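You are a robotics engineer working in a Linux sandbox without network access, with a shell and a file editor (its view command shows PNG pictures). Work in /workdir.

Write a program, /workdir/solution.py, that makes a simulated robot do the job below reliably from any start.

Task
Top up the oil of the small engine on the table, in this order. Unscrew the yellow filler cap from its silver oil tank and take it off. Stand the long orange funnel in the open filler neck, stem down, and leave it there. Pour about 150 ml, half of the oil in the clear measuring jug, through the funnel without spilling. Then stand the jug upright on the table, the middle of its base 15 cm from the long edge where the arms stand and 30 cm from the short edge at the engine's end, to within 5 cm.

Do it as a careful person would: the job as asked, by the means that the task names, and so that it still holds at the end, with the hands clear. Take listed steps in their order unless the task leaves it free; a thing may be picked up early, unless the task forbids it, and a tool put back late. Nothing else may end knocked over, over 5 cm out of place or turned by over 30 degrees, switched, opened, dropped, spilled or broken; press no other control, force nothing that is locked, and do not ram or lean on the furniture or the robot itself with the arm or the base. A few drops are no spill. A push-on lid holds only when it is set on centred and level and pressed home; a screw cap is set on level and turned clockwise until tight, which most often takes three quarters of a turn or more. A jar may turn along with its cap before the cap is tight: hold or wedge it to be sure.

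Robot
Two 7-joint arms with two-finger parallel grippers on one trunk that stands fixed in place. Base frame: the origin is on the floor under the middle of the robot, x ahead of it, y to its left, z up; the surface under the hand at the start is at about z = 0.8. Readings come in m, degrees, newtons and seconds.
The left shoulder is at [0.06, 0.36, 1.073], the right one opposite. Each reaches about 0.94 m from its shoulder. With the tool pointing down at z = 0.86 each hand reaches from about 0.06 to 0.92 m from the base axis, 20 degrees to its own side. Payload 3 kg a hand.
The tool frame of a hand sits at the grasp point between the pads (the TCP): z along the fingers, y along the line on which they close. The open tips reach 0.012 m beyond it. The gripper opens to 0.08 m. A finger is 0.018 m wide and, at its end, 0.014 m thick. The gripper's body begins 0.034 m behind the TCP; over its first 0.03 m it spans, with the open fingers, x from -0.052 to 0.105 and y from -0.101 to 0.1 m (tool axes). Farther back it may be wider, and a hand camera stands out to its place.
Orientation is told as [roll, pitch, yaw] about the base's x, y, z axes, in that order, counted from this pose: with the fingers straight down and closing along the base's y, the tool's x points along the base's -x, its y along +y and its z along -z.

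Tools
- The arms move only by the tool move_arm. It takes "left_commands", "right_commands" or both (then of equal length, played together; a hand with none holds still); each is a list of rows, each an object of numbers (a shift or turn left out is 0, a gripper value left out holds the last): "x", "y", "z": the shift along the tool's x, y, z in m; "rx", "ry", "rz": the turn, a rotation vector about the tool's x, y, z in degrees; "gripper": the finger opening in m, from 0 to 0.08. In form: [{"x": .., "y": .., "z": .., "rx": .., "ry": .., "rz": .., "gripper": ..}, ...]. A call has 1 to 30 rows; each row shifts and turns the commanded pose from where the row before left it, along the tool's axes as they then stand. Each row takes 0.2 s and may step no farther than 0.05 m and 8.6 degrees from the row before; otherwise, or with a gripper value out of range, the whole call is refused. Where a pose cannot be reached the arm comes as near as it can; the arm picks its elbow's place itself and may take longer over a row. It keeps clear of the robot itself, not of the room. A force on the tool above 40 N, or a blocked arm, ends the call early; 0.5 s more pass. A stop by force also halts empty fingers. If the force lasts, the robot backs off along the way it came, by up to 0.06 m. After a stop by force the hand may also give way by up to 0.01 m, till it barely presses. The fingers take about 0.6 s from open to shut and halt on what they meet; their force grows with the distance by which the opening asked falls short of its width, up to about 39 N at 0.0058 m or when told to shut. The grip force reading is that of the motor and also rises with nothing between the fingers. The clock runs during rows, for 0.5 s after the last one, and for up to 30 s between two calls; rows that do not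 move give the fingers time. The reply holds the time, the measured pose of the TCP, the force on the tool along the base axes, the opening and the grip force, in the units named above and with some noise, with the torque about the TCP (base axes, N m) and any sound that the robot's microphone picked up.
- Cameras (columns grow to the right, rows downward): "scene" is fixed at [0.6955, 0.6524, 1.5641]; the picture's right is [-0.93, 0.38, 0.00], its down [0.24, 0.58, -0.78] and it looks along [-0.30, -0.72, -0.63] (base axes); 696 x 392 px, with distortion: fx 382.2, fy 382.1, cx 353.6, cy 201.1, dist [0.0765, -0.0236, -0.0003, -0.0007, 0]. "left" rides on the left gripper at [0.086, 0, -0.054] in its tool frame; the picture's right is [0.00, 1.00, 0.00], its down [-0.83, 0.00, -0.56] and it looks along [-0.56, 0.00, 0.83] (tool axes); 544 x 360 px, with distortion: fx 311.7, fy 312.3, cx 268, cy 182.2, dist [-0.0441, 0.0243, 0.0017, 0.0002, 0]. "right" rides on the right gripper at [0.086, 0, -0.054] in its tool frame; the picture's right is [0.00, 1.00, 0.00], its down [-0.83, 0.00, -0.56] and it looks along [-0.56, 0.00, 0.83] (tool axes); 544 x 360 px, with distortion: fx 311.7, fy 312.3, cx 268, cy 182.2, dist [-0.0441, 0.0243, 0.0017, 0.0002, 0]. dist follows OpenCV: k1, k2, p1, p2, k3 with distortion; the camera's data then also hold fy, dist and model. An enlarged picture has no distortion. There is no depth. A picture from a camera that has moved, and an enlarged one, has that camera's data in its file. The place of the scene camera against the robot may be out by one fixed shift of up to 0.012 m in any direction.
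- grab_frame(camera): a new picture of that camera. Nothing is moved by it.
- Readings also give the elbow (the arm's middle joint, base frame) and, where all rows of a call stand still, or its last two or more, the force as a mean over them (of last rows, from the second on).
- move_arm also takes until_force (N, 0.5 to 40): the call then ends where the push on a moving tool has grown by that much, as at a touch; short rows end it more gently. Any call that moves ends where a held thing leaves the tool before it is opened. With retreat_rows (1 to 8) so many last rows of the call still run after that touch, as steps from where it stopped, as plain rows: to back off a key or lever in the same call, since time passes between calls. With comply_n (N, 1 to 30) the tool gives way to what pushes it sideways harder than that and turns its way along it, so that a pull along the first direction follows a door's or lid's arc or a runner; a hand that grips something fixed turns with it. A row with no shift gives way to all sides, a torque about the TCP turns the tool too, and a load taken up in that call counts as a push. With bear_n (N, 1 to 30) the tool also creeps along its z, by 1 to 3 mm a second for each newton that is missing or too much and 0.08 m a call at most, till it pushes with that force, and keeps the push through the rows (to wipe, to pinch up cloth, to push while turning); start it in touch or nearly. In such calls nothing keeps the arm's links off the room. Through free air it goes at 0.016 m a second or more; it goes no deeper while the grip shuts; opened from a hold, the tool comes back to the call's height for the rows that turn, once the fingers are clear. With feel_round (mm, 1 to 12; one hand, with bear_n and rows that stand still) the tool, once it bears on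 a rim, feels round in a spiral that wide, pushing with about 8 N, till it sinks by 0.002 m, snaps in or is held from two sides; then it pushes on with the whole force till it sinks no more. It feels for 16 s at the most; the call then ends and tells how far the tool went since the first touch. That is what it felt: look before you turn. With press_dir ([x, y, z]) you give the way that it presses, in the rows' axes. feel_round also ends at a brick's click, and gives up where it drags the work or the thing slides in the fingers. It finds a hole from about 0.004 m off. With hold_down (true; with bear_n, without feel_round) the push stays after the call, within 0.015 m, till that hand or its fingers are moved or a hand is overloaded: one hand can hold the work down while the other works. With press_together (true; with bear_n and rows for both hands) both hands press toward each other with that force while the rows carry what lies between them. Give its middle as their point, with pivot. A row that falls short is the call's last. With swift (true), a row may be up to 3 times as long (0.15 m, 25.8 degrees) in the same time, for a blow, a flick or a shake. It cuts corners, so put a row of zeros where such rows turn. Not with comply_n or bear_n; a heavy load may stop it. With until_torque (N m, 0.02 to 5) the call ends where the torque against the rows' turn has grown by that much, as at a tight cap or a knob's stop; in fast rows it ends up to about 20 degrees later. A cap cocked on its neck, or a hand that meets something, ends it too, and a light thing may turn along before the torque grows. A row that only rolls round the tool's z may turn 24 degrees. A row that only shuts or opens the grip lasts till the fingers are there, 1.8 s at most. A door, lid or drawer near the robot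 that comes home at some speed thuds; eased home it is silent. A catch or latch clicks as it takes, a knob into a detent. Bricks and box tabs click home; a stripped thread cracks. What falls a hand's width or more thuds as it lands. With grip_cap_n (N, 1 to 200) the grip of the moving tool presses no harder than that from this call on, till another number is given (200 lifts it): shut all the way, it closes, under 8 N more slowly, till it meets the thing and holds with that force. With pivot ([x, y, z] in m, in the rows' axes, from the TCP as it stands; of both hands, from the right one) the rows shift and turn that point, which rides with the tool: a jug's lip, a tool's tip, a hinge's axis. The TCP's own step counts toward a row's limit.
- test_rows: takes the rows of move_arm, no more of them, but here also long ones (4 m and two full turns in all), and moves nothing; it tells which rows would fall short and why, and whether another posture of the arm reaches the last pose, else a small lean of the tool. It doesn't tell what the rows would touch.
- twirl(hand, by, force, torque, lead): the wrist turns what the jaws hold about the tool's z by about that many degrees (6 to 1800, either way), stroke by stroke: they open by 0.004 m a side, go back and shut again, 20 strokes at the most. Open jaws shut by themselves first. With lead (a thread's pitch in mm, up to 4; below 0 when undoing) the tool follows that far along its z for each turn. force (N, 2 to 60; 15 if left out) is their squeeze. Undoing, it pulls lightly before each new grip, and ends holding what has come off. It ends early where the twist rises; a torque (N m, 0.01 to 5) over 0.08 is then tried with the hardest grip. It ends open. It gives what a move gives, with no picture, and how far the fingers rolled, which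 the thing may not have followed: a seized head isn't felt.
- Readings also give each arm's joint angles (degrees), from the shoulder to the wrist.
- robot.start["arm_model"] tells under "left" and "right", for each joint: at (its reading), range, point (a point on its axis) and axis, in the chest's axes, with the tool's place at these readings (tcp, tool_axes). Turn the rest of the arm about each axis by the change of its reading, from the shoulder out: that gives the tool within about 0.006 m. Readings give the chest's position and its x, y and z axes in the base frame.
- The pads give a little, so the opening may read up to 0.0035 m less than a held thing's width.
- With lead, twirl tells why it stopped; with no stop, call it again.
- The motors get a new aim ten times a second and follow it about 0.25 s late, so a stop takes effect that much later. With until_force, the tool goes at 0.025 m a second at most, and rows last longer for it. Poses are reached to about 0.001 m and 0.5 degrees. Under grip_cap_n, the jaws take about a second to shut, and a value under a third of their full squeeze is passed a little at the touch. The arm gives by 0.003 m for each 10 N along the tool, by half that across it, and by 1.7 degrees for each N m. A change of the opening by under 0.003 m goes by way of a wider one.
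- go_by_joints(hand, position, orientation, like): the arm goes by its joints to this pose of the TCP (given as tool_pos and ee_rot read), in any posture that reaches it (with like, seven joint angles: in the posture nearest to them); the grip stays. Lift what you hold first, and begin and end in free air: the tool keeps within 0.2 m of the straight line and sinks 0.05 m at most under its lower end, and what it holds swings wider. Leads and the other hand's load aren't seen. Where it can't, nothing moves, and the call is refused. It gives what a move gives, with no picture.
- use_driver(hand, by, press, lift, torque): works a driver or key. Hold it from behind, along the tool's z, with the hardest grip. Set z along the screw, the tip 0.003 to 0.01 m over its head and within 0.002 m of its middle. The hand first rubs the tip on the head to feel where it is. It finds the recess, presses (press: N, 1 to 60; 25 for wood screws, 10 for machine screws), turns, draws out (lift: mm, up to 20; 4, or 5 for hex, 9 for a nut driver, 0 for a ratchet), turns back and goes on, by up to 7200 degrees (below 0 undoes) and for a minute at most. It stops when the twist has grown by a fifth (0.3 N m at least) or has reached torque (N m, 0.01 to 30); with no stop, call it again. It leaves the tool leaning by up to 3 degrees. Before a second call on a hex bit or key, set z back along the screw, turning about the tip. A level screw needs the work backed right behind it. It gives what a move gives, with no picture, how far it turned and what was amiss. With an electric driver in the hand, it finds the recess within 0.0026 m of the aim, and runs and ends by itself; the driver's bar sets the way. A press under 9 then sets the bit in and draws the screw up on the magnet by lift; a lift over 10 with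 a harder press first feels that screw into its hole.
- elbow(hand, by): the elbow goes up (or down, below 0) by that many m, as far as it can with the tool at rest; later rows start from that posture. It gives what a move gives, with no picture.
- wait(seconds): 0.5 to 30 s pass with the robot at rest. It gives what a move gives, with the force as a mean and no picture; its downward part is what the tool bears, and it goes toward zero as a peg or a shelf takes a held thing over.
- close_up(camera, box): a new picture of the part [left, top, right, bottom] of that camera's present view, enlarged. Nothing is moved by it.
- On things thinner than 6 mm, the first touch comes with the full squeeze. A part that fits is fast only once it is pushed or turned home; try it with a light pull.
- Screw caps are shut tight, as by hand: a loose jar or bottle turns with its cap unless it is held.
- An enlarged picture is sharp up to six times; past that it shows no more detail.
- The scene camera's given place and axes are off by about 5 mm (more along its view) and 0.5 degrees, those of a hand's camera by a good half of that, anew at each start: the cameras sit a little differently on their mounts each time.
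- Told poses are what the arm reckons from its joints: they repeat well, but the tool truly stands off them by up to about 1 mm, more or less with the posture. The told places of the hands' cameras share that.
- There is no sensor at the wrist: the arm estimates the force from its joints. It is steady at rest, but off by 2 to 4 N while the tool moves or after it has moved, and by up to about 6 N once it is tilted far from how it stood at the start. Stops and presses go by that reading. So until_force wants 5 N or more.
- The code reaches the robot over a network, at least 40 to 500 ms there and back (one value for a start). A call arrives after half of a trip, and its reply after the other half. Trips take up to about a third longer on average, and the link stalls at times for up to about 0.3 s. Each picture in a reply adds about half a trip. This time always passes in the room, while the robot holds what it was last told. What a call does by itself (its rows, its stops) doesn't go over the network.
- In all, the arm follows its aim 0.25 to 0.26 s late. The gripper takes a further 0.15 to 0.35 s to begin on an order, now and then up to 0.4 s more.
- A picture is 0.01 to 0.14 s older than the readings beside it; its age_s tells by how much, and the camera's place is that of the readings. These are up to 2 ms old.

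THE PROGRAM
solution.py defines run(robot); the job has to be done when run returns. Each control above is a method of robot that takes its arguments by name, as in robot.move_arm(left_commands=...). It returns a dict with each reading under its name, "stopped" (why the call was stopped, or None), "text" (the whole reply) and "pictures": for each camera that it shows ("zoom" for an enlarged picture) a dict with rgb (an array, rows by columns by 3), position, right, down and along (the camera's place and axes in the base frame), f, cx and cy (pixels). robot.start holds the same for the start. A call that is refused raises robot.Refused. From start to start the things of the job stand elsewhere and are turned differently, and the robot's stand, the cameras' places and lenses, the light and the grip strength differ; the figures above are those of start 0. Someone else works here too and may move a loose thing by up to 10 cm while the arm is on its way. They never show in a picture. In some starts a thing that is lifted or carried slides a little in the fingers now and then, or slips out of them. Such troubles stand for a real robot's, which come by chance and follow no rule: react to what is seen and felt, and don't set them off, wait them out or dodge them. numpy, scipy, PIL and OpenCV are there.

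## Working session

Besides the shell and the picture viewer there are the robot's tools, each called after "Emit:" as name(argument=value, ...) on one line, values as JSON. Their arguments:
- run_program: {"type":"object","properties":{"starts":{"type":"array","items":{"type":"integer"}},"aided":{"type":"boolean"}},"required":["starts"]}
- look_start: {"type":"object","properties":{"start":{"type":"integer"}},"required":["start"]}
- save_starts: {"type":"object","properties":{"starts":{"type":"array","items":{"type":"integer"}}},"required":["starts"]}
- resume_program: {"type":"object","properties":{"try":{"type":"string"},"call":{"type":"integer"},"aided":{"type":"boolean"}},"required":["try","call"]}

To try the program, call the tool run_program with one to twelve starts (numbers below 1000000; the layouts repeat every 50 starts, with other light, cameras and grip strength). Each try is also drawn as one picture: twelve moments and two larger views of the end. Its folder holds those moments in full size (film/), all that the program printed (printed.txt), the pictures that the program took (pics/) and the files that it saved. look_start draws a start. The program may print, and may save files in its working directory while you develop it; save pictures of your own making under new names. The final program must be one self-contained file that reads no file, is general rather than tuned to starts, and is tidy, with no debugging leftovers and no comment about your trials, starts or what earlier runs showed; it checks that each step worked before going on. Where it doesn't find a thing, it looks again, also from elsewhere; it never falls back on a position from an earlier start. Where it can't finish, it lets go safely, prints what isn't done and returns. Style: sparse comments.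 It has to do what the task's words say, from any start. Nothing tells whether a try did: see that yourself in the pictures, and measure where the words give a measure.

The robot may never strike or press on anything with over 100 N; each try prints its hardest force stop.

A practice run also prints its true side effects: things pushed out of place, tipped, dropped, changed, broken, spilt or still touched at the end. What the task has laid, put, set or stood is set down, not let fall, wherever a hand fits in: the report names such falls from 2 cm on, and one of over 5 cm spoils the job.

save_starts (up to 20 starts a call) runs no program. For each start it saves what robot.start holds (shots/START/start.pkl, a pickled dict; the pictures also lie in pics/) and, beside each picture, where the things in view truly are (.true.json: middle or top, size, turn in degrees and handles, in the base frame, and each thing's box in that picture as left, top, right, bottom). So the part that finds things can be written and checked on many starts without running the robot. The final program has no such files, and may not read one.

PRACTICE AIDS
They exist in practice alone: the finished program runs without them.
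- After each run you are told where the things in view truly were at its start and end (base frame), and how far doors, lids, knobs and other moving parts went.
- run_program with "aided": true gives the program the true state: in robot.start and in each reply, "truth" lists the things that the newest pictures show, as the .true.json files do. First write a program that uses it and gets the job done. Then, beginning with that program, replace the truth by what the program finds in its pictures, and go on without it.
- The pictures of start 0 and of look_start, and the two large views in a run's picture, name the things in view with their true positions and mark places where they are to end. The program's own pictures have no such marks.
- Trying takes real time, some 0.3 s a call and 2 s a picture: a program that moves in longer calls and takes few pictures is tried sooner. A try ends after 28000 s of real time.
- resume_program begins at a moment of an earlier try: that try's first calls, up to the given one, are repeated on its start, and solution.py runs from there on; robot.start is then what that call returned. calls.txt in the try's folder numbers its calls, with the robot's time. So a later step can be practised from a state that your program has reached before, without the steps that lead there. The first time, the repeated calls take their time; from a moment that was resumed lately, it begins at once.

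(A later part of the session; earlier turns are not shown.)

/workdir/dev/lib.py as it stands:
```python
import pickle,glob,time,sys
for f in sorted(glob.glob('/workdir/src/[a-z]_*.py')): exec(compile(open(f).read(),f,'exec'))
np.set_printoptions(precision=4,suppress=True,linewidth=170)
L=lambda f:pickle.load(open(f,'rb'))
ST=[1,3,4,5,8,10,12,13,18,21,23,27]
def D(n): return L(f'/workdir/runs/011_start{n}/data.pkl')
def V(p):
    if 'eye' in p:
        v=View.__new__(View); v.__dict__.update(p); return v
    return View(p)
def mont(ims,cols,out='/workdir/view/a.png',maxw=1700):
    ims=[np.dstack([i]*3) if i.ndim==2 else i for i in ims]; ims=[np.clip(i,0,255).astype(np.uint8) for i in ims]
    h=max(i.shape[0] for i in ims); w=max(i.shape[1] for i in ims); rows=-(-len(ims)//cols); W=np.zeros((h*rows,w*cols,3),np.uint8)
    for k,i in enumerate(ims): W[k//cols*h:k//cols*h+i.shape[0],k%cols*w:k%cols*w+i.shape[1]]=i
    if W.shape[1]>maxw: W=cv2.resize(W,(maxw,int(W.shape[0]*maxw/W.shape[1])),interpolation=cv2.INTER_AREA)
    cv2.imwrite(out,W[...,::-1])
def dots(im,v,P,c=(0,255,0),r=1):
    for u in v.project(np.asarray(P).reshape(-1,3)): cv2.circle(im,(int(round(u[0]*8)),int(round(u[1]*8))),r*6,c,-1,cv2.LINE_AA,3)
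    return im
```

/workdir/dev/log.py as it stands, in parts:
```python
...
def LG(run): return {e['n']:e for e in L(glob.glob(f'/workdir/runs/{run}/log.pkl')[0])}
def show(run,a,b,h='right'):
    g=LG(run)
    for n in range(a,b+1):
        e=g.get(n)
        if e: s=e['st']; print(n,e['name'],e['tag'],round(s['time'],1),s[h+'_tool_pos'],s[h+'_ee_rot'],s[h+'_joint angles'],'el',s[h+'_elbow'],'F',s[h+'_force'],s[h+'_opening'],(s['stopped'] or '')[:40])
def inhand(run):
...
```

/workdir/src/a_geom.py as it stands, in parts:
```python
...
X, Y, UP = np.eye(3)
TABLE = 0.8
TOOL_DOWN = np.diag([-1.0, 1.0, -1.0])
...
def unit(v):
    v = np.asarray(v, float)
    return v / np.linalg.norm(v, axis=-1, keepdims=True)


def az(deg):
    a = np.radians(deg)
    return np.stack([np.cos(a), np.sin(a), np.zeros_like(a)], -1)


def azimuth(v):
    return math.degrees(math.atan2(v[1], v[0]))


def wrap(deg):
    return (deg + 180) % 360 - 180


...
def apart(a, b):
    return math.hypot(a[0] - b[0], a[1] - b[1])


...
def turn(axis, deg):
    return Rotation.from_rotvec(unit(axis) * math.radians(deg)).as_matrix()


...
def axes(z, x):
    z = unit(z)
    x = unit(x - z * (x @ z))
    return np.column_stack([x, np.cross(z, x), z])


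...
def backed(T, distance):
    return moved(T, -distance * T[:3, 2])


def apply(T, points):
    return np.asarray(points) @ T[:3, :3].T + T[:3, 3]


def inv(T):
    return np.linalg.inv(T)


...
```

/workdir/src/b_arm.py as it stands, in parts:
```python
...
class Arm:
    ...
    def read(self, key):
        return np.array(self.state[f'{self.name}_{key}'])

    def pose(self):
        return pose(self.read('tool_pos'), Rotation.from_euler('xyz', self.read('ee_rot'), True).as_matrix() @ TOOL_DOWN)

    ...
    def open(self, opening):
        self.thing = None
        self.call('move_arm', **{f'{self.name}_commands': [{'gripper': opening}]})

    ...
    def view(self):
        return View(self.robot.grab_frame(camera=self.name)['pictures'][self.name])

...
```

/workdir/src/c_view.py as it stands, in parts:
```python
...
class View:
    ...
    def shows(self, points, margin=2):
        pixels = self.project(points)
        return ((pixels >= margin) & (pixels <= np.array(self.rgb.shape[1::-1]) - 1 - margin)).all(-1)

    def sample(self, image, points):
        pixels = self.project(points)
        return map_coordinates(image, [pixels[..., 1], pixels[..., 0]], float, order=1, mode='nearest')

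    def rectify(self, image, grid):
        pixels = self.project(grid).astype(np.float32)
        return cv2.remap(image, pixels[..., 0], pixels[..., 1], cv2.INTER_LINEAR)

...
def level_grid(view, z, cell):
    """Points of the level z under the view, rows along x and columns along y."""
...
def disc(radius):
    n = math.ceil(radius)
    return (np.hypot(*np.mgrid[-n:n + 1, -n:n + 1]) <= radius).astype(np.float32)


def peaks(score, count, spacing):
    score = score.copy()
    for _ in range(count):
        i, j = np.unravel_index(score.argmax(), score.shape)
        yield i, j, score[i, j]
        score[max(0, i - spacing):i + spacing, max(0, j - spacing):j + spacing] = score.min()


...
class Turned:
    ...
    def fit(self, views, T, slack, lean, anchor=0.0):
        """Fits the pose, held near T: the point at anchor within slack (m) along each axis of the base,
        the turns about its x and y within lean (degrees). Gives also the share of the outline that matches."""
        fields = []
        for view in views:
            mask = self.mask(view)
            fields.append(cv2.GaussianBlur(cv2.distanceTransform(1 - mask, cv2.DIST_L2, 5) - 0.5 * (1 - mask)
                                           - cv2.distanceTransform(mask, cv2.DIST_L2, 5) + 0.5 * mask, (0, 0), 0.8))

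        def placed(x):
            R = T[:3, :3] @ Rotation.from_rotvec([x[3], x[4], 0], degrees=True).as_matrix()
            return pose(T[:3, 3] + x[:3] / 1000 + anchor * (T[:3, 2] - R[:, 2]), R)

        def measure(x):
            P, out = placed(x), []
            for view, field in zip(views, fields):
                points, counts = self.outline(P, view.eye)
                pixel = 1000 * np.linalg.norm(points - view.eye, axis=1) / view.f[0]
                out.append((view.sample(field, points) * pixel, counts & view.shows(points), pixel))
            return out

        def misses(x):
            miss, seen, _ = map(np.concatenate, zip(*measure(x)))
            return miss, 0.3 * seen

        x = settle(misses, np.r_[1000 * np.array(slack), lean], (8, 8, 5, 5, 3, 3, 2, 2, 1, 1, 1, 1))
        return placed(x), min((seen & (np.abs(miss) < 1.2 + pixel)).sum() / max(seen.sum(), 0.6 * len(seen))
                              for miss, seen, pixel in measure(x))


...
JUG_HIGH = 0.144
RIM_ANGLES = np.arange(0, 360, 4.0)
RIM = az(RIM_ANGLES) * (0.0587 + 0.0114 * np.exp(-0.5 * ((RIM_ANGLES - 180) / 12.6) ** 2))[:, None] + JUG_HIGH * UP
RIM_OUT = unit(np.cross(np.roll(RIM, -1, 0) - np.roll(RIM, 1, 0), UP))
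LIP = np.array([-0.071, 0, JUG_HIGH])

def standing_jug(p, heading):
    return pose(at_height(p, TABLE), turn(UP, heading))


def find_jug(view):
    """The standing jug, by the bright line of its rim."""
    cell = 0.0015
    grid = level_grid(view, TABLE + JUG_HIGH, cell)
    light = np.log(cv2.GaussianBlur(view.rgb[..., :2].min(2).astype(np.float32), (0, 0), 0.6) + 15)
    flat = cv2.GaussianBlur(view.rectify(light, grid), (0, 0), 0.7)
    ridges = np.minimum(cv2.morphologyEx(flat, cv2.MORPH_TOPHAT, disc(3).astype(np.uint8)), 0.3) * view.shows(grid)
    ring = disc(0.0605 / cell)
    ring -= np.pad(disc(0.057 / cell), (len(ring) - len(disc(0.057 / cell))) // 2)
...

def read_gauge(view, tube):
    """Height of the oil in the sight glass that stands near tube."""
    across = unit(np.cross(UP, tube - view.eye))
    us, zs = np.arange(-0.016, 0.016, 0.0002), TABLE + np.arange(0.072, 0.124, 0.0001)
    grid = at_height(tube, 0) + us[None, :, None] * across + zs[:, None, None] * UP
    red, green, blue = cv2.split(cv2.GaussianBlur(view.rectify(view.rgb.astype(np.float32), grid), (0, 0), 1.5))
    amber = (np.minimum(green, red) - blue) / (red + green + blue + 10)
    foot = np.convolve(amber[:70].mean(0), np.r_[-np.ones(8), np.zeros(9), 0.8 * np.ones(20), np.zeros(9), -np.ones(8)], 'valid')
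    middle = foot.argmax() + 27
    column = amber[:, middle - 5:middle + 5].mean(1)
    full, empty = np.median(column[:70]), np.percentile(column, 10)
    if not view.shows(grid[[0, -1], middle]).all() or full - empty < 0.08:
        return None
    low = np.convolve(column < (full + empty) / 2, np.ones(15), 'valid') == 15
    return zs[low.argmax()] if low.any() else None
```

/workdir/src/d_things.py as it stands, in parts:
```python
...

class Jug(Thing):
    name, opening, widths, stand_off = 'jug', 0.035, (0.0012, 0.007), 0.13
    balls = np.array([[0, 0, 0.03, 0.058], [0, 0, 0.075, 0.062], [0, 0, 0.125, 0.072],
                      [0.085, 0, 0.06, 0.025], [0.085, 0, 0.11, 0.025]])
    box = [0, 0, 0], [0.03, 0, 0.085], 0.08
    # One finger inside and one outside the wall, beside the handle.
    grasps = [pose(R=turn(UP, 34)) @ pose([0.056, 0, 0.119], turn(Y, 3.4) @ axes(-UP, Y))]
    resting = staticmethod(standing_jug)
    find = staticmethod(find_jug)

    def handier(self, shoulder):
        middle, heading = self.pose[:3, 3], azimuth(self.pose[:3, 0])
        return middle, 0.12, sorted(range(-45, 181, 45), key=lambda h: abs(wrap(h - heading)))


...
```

```bash
cd /workdir && python3 -c "
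exec(open('/workdir/dev/log.py').read())
for r in ('013_start53','013_start62','013_start4','013_start5','013_start8'): print(r); inhand(r)
show('013_start4',68,70)
g=LG('013_start62'); v=View(g[127]['pic']); print(find_jug(v)); show('013_start62',126,127)
g5=LG('013_start5'); g3=LG('013_start53')
ims=[v.rgb,g[124]['pic']['rgb'],g5[65]['pic']['rgb'] if 'pic' in g5[65] else v.rgb*0,g3[137]['pic']['rgb'],g3[103]['pic']['rgb'] if 'pic' in g3[103] else g3[102]['pic']['rgb'],cv2.imread('runs/013_start5/film/11_221s.png')[...,::-1]]
mont([cv2.resize(i,(544,360)) for i in ims],3)
" 2>&1 | cut -c1-210
```

```text
013_start53
25 36 unscrew right oil filler cap [0. 0. 2.] yaw-rel 120 tilt 0 tool 15 w 0.0381
59 91 take_cap_off right oil filler cap [-1.  1. -1.] yaw-rel 61 tilt 0 tool 15 w 0.0385
64 103 set_down    free oil filler cap [0.714 0.017 0.809] -164.0 0
77 128 take left long funnel [4. 5. 5.] yaw-rel -91 tilt 81 tool 23 w 0.0292
83 137 set_down    free long funnel [0.644 0.173 0.823] 117.0 82
93 156 take right long funnel [5. 6. 6.] yaw-rel -94 tilt 81 tool 23 w 0.0289
109 181 insert    free long funnel [ 0.798 -0.164  1.074] 116.0 1
126 208 take right measuring jug [ -8. -40.  49.] yaw-rel -123 tilt 0 tool 4 w 0.003
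147 250 set_down    free measuring jug [ 0.442 -0.13   0.872] 45.0 0
013_start62
25 41 unscrew right oil filler cap [-4.  0.  4.] yaw-rel 120 tilt 0 tool 15 w 0.0382
65 112 take_cap_off right oil filler cap [-5. -0.  0.] yaw-rel 121 tilt 0 tool 15 w 0.0382
70 125 set_down    free oil filler cap [0.585 0.114 0.809] -104.0 0
83 151 take left long funnel [9. 5. 5.] yaw-rel -90 tilt 81 tool 23 w 0.0299
89 160 set_down    free long funnel [0.5   0.255 0.823] 118.0 82
99 179 take right long funnel [1. 6. 4.] yaw-rel -91 tilt 82 tool 8 w 0.0283
114 205 insert    free long funnel [ 0.695 -0.066  1.074] 139.0 1
013_start4
25 38 unscrew right oil filler cap [-2.  1.  4.] yaw-rel 120 tilt 0 tool 15 w 0.0382
65 104 take_cap_off right oil filler cap [-3.  1.  0.] yaw-rel 120 tilt 0 tool 15 w 0.0382
70 114 set_down    free oil filler cap [ 0.529 -0.007  0.809] -59.0 0
82 133 take right long funnel [2. 6. 5.] yaw-rel -92 tilt 82 tool 23 w 0.0288
97 157 insert    free long funnel [ 0.697 -0.165  1.075] 124.0 1
114 184 take right measuring jug [-10. -40.  50.] yaw-rel -124 tilt 0 tool 4 w 0.0029
136 230 set_down    free measuring jug [ 0.34  -0.129  0.872] 45.0 0
013_start5
26 38 unscrew right oil filler cap [2. 0. 3.] yaw-rel 120 tilt 0 tool 15 w 0.0382
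60 92 take_cap_off right oil filler cap [ 1.  1. -1.] yaw-rel 62 tilt 0 tool 15 w 0.0384
62 96 set_down    free oil filler cap [ 0.441 -0.283  0.809] 82.0 0
74 114 take right long funnel [8. 6. 5.] yaw-rel -90 tilt 81 tool 23 w 0.0298
89 137 insert    free long funnel [ 0.698 -0.315  1.074] 116.0 0
106 166 take right measuring jug [ -6. -40.  49.] yaw-rel -124 tilt 0 tool 4 w 0.0029
129 215 set_down    free measuring jug [ 0.339 -0.286  0.872] 45.0 0
013_start8
26 36 unscrew right oil filler cap [-2. -0.  4.] yaw-rel 120 tilt 0 tool 15 w 0.0381
60 91 take_cap_off right oil filler cap [-2. -0. -0.] yaw-rel 61 tilt 0 tool 15 w 0.0384
65 102 set_down    free oil filler cap [ 0.642 -0.06   0.809] -164.0 0
77 119 take right long funnel [3. 5. 4.] yaw-rel -92 tilt 82 tool 23 w 0.0291
92 142 insert    free long funnel [ 0.747 -0.215  1.074] 124.0 0
109 172 take right measuring jug [ -8. -40.  49.] yaw-rel -124 tilt 0 tool 4 w 0.0027
131 216 set_down    free measuring jug [ 0.394 -0.181  0.872] 45.0 0
68 grab_frame set_down 110.2 [0.5247, -0.0091, 0.8427] [0.2, -15.0, 0.3] [33.7, 24.0, 2.4, 127.1, -30.5, 19.0, 63.6] el [0.2281, -0.244, 1.3279] F [1.2, -0.7, -1.0] 0.0382 
69 move_arm set_down 113.2 [0.5257, -0.0097, 0.8141] [0.1, -15.0, 0.2] [35.2, 28.0, 0.3, 126.0, -32.6, 16.1, 65.9] el [0.2401, -0.232, 1.3131] F [1.9, -1.3, -0.2] 0.0382 stopped in row 12 (right hand): the forc
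70 move_arm set_down 114.5 [0.5256, -0.0097, 0.8141] [0.1, -15.0, 0.3] [35.3, 28.0, 0.2, 126.0, -32.7, 16.1, 65.9] el [0.2401, -0.232, 1.3131] F [1.2, -1.1, -0.3] 0.0582 
[[-0.3428  0.9394  0.      0.3185]
 [-0.9394 -0.3428  0.      0.0656]
 [ 0.      0.      1.      0.8   ]
 [ 0.      0.      0.      1.    ]]
126 go_by_joints take 228.6 [0.3764, 0.0747, 1.049] [-3.5, 0.2, -71.2] [136.6, 27.5, -91.3, 118.4, 31.4, 69.0, 102.3] el [0.0119, -0.201, 1.354] F [-0.4, -0.1, 0.9] 0.0355 
127 grab_frame take 228.6 [0.3764, 0.0747, 1.049] [-3.5, 0.2, -71.2] [136.6, 27.5, -91.3, 118.4, 31.4, 69.0, 102.3] el [0.0119, -0.201, 1.354] F [-0.4, -0.1, 0.9] 0.0355 
```

View /workdir/view/a.png

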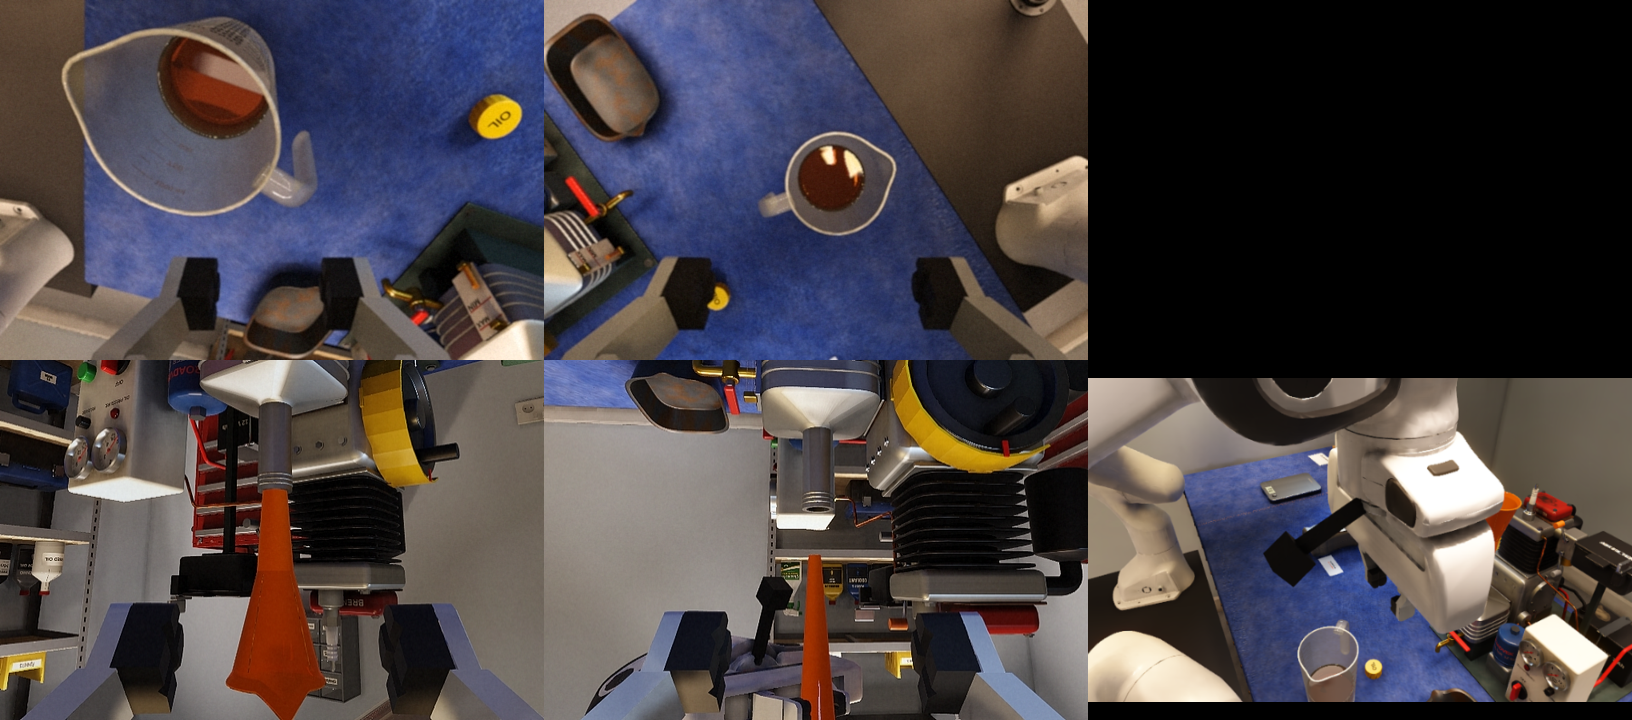

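```bash
cd /workdir && python3 - <<'E'
s=open('src/c_view.py').read()
i=s.index("def find_jug(view):"); j=s.index("def read_gauge(")
s=s[:i]+'''def brightness(view):
    return np.log(cv2.GaussianBlur(view.rgb[..., :2].min(2).astype(np.float32), (0, 0), 0.6) + 15)


def rim_contrast(view, light, T):
    """For each point of the rim: how far a bright line stands out at each of the RIM_OFFSETS from it."""
    offsets = np.linspace(-0.008, 0.008, 41)
    across = view.sample(light, apply(T, RIM[:, None] + RIM_OUT[:, None] * offsets[:, None]))
    contrast = across[:, 10:-10] - np.maximum(across[:, :-20], across[:, 20:])
    return np.clip(contrast, 0, None) * view.shows(apply(T, RIM))[:, None]


def find_jug(view):
    """The standing jug, by the bright line of its rim."""
    cell, light = 0.0015, brightness(view)
    grid = level_grid(view, TABLE + JUG_HIGH, cell)
    flat = cv2.GaussianBlur(view.rectify(light, grid), (0, 0), 0.7)
    ridges = np.minimum(cv2.morphologyEx(flat, cv2.MORPH_TOPHAT, disc(3).astype(np.uint8)), 0.3) * view.shows(grid)
    ring = disc(0.0605 / cell)
    ring -= np.pad(disc(0.057 / cell), (len(ring) - len(disc(0.057 / cell))) // 2)
    score = cv2.filter2D(ridges.astype(np.float32), -1, ring / ring.sum(), borderType=cv2.BORDER_CONSTANT)
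    moves = np.c_[RIM_OUT[:, :2], np.cross(RIM, RIM_OUT)[:, 2], (RIM * RIM_OUT).sum(1)]
    spout = np.abs(RIM_ANGLES - 180) < 18

    def fitted(T, part):
        for _ in range(4):
            strength = rim_contrast(view, light, T)
            miss = RIM_OFFSETS[strength.argmax(1)]
            weight = np.minimum(strength.max(1), 0.2) * part / (1 + (miss / 0.003) ** 2)
            dx, dy, spin, scale = np.linalg.lstsq(moves * weight[:, None], miss * weight, rcond=1e-3)[0]
            T = T @ pose([dx, dy, 0], turn(UP, np.clip(math.degrees(spin), -6, 6)))
        return T, scale

    def spout_evidence(T):
        bulging, plain = (np.minimum(rim_contrast(view, light, P)[:, 4:-4].max(1), 0.25)
                          for P in (T, T @ pose(R=turn(UP, 180))))
        return (bulging - np.roll(plain, len(RIM) // 2))[spout].mean()

    best, best_share = None, 0.7
    for i, j, _ in peaks(score, 3, 20):
        middle = fitted(standing_jug(grid[i, j], 0), np.abs(RIM_ANGLES - 180) > 35)[0][:3, 3]
        T, scale = fitted(max((standing_jug(middle, a) for a in range(0, 360, 6)), key=spout_evidence), 1)
        share = (rim_contrast(view, light, T)[:, 4:-4].max(1) > 0.08).mean()
        if share > best_share and abs(scale) < 0.05 and spout_evidence(T) > 0.06:
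            best, best_share = T, share
    return best


'''+s[j:]
s=s.replace("LIP = np.array([-0.071","RIM_OFFSETS = np.linspace(-0.004, 0.004, 21)\nLIP = np.array([-0.071")
s=s.replace("out.append((view.sample(field, points) * pixel, counts","out.append((view.sample(field, points) * pixel + x[5], counts")
s=s.replace("np.r_[1000 * np.array(slack), lean]","np.r_[1000 * np.array(slack), lean, 0.7]")
open('src/c_view.py','w').write(s)
E
cat > dev/score.py <<'E'
exec(open('/workdir/dev/log.py').read())
import sys
def jug_true(t): return np.array(t['centre'])-0.0155*az(t['yaw']),t['yaw']
items=[]
for n in ST:
    d=D(n)
    for k in ('A','B','C','D','jug','jugpre','fun','cap','funpre'):
        if k in d: items.append((f'011/{n}/{k}',View(d[k]),d['truth']['measuring jug'],k in('jug','jugpre')))
for r in sorted(glob.glob('/workdir/runs/01[3-9]*/log.pkl')+glob.glob('/workdir/runs/02*/log.pkl')):
    for e in L(r):
        if e['name']=='grab_frame' and 'measuring jug' in e['truth'] and e['tag'] in('take','look_at','survey') and e['truth']['measuring jug']['centre'][2]<0.875:
            items.append((f"{r.split('/')[3]}/{e['n']}",View(e['pic']),e['truth']['measuring jug'],False))
ok=miss=0; errs=[]; t0=time.time()
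for name,v,t,_ in items:
    p,yaw=jug_true(t); vis=v.shows(apply(standing_jug(p,yaw),RIM)).mean(); T=find_jug(v)
    if T is None:
        if vis>0.98: print('miss',name); miss+=1
    else:
        e=(apart(T[:3,3],p)*1000,abs(wrap(azimuth(T[:3,0])-yaw))); errs.append(e); ok+=1
        if e[0]>10 or e[1]>4: print('bad',name,np.round(e,1),round(vis,2))
print(len(items),ok,miss,np.percentile(errs,[50,95,100],axis=0).T,time.time()-t0)
E
python3 dev/score.py
```

```text
bad 011/4/C [11.8  0.2] 1.0
bad 013_start4/4 [11.3  0.4] 1.0
miss 013_start53/2
180 92 1 [[ 3.3605  6.6769 11.7936]
 [ 0.3164  1.2221  2.0456]] 36.10138297080994
```

```bash
cd /workdir && python3 - <<'E'
s=open('src/d_things.py').read()
s=s.replace('''    # One finger inside and one outside the wall, beside the handle.
    grasps = [pose(R=turn(UP, 34)) @ pose([0.056, 0, 0.119], turn(Y, 3.4) @ axes(-UP, Y))]
''','''    grasps = [wall_grasp()]
''')
s=s.replace('''class Jug(Thing):''','''def wall_grasp(round_by=0.0, up_mm=0.0, twist=0.0):
    """One finger inside and one outside the jug's wall, beside the handle; or as it is after a slide."""
    pinch = pose([0.056, 0, 0.119], turn(Y, 3.4) @ axes(-UP, Y))
    return pose(R=turn(UP, 34 + round_by)) @ backed(pinch, up_mm / 1000) @ pose(R=turn(Y, twist))


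class Scale:
    """The jug's printed scale as the holding hand's camera sees it; tells how the jug slides in the fingers."""

    def __init__(self, arm):
        self.arm, self.slide = arm, np.zeros(3)
        angles, heights = (a.ravel() for a in np.meshgrid(np.arange(60, 130, 1.2), np.arange(0.03, 0.136, 0.0015)))
        self.points = az(angles) * (0.0502 + 0.0594 * heights)[:, None] + heights[:, None] * UP
        self.first = self.ink(arm.view())
        ink = self.sample(self.first, [self.slide])[0]
        self.middle = (angles * ink).sum() / (ink.sum() + 1e-6)

    @staticmethod
    def ink(view):
        return np.clip(cv2.morphologyEx(brightness(view), cv2.MORPH_BLACKHAT, disc(7).astype(np.uint8)) - 0.2, 0, 0.4)

    def sample(self, image, slides):
        lens = self.arm.lens
        to_lens = lens.pose @ inv(self.arm.mount)
        points = np.array([apply(to_lens @ inv(wall_grasp(*slide)), self.points) for slide in slides])
        return lens.sample(image, points)

    def follow(self):
        """Brings arm.held up to date; tells whether the jug is still held well."""
        now, slide = self.ink(self.arm.view()), self.slide
        for step, reach, blur in ((3.0, 4, 7), (1.2, 2, 3), (0.4, 2, 1.5)):
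            wanted = self.sample(cv2.GaussianBlur(self.first, (0, 0), blur), [np.zeros(3)])[0]
            slides = slide + step * np.array(list(itertools.product(range(-reach, reach + 1), repeat=3)))
            seen = self.sample(cv2.GaussianBlur(now, (0, 0), blur), slides)
            match = unit(seen - seen.mean(1, keepdims=True) + 1e-9) @ unit(wanted - wanted.mean() + 1e-9)
            slide = slides[match.argmax()]
        self.match = match.max()
        if match.max() > 0.45:
            self.slide, self.arm.held = slide, inv(wall_grasp(*slide))
        return match.max() > 0.45 and np.abs(slide).max() < 15


class Jug(Thing):''')
open('src/d_things.py','w').write(s)
E
cat > /tmp/t.py <<'E'
exec(open('/workdir/dev/log.py').read())
class A:
    def __init__(s,pic,T): s.lens=View(pic); s.mount=inv(T)@s.lens.pose; s.pic=pic
    def view(s): return View(s.pic)
def tp(st,h='right'): return pose(st[h+'_tool_pos'],Rotation.from_euler('xyz',st[h+'_ee_rot'],True).as_matrix()@TOOL_DOWN)
seqs={}
for r in ('012_start1','012_start12','013_start53','013_start51','013_start4','013_start5','013_start8'):
    es=[e for e in LG(r).values() if e['name']=='grab_frame' and e['args']['camera']=='right' and e['st']['right_grip_force']>10 and e['st']['right_opening']<0.006]
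    seqs[r]=es
ims=[]
for r,es in seqs.items():
    a=A(es[0]['pic'],tp(es[0]['st'])); sc=Scale(a); out=[]
    for e in es[1:]:
        a.pic=e['pic']; t=time.time(); sc.follow(); out.append(f'{sc.slide.round(1)} {sc.match:.2f}')
    print(r,round(sc.middle,1),round(time.time()-t,2),*out[::2])
    out=[]
    for n in ('j1','j3','p0r','p1r'):
        a.pic=L(f'runs/009_start0/{n}.pkl'); sc.slide=np.zeros(3); sc.follow(); out.append(f'{sc.slide.round(1)} {sc.match:.2f}')
    print('     ',*out)
    if len(ims)<4: ims+=[dots(View(es[0]['pic']).rgb.copy(),View(es[0]['pic']),apply(tp(es[0]['st'])@inv(wall_grasp()),sc.points[::7])),sc.first*600,sc.ink(View(es[3]['pic']))*600]
mont(ims,3,maxw=1300)
E
python3 /tmp/t.py
```

```text
012_start1 91.1 0.57 [0. 0. 0.] 1.00 [0. 0. 0.] 0.98 [0. 0. 0.] 0.99
      [-4.2 14.8 -0.6] 0.72 [-4.  15.2 -0.4] 0.72 [-3.8 14.8 -1. ] 0.72 [-4.2 14.8 -0.6] 0.72
012_start12 87.9 0.49 [0. 0. 0.] 1.00 [0. 0. 0.] 0.99 [0. 0. 0.] 1.00
      [-4.2 14.8 -2.2] 0.61 [-3.8 15.2 -2.2] 0.60 [-4.2 14.8 -2.2] 0.60 [-4.2 14.8 -2.2] 0.60
013_start53 87.3 0.45 [0. 0. 0.] 0.97 [0. 0. 0.] 0.97 [0. 0. 0.] 0.97
      [-8.6  9.4 -1.8] 0.58 [-8.6  9.8 -1.8] 0.56 [-8.6  9.8 -1.8] 0.57 [-8.6  9.4 -1.8] 0.56
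013_start51 89.0 0.43 [0. 0. 0.] 0.99 [0. 0. 0.] 0.98 [0. 0. 0.] 0.99
      [-7.2 12.  -1.4] 0.61 [-7.2 12.4 -1. ] 0.59 [-7.2 12.4 -1.4] 0.60 [-7.2 12.  -1.4] 0.60
013_start4 90.0 0.77 [0. 0. 0.] 0.99 [0. 0. 0.] 0.99 [0. 0. 0.] 0.99
      [-6.4 12.  -1. ] 0.65 [-6.4 12.4 -1. ] 0.64 [-6.4 12.  -1. ] 0.65 [-6.4 12.  -1. ] 0.65
013_start5 93.9 0.46 [0.  0.  0.4] 0.98 [ 0.  -0.4  0.4] 0.97 [ 0.4 -0.4  0.4] 0.96
      [-2.2 15.2 -0.8] 0.67 [-1.8 15.2 -1.2] 0.64 [-1.8 15.2 -1.2] 0.65 [-2.2 15.2 -0.8] 0.67
013_start8 91.8 0.46 [0. 0. 0.] 0.99 [0. 0. 0.] 1.00 [0. 0. 0.] 0.99
      [-4.6 12.  -1.4] 0.66 [-4.6 12.4 -1.4] 0.65 [-4.6 12.  -1.4] 0.66 [-4.6 12.  -1.4] 0.66
```

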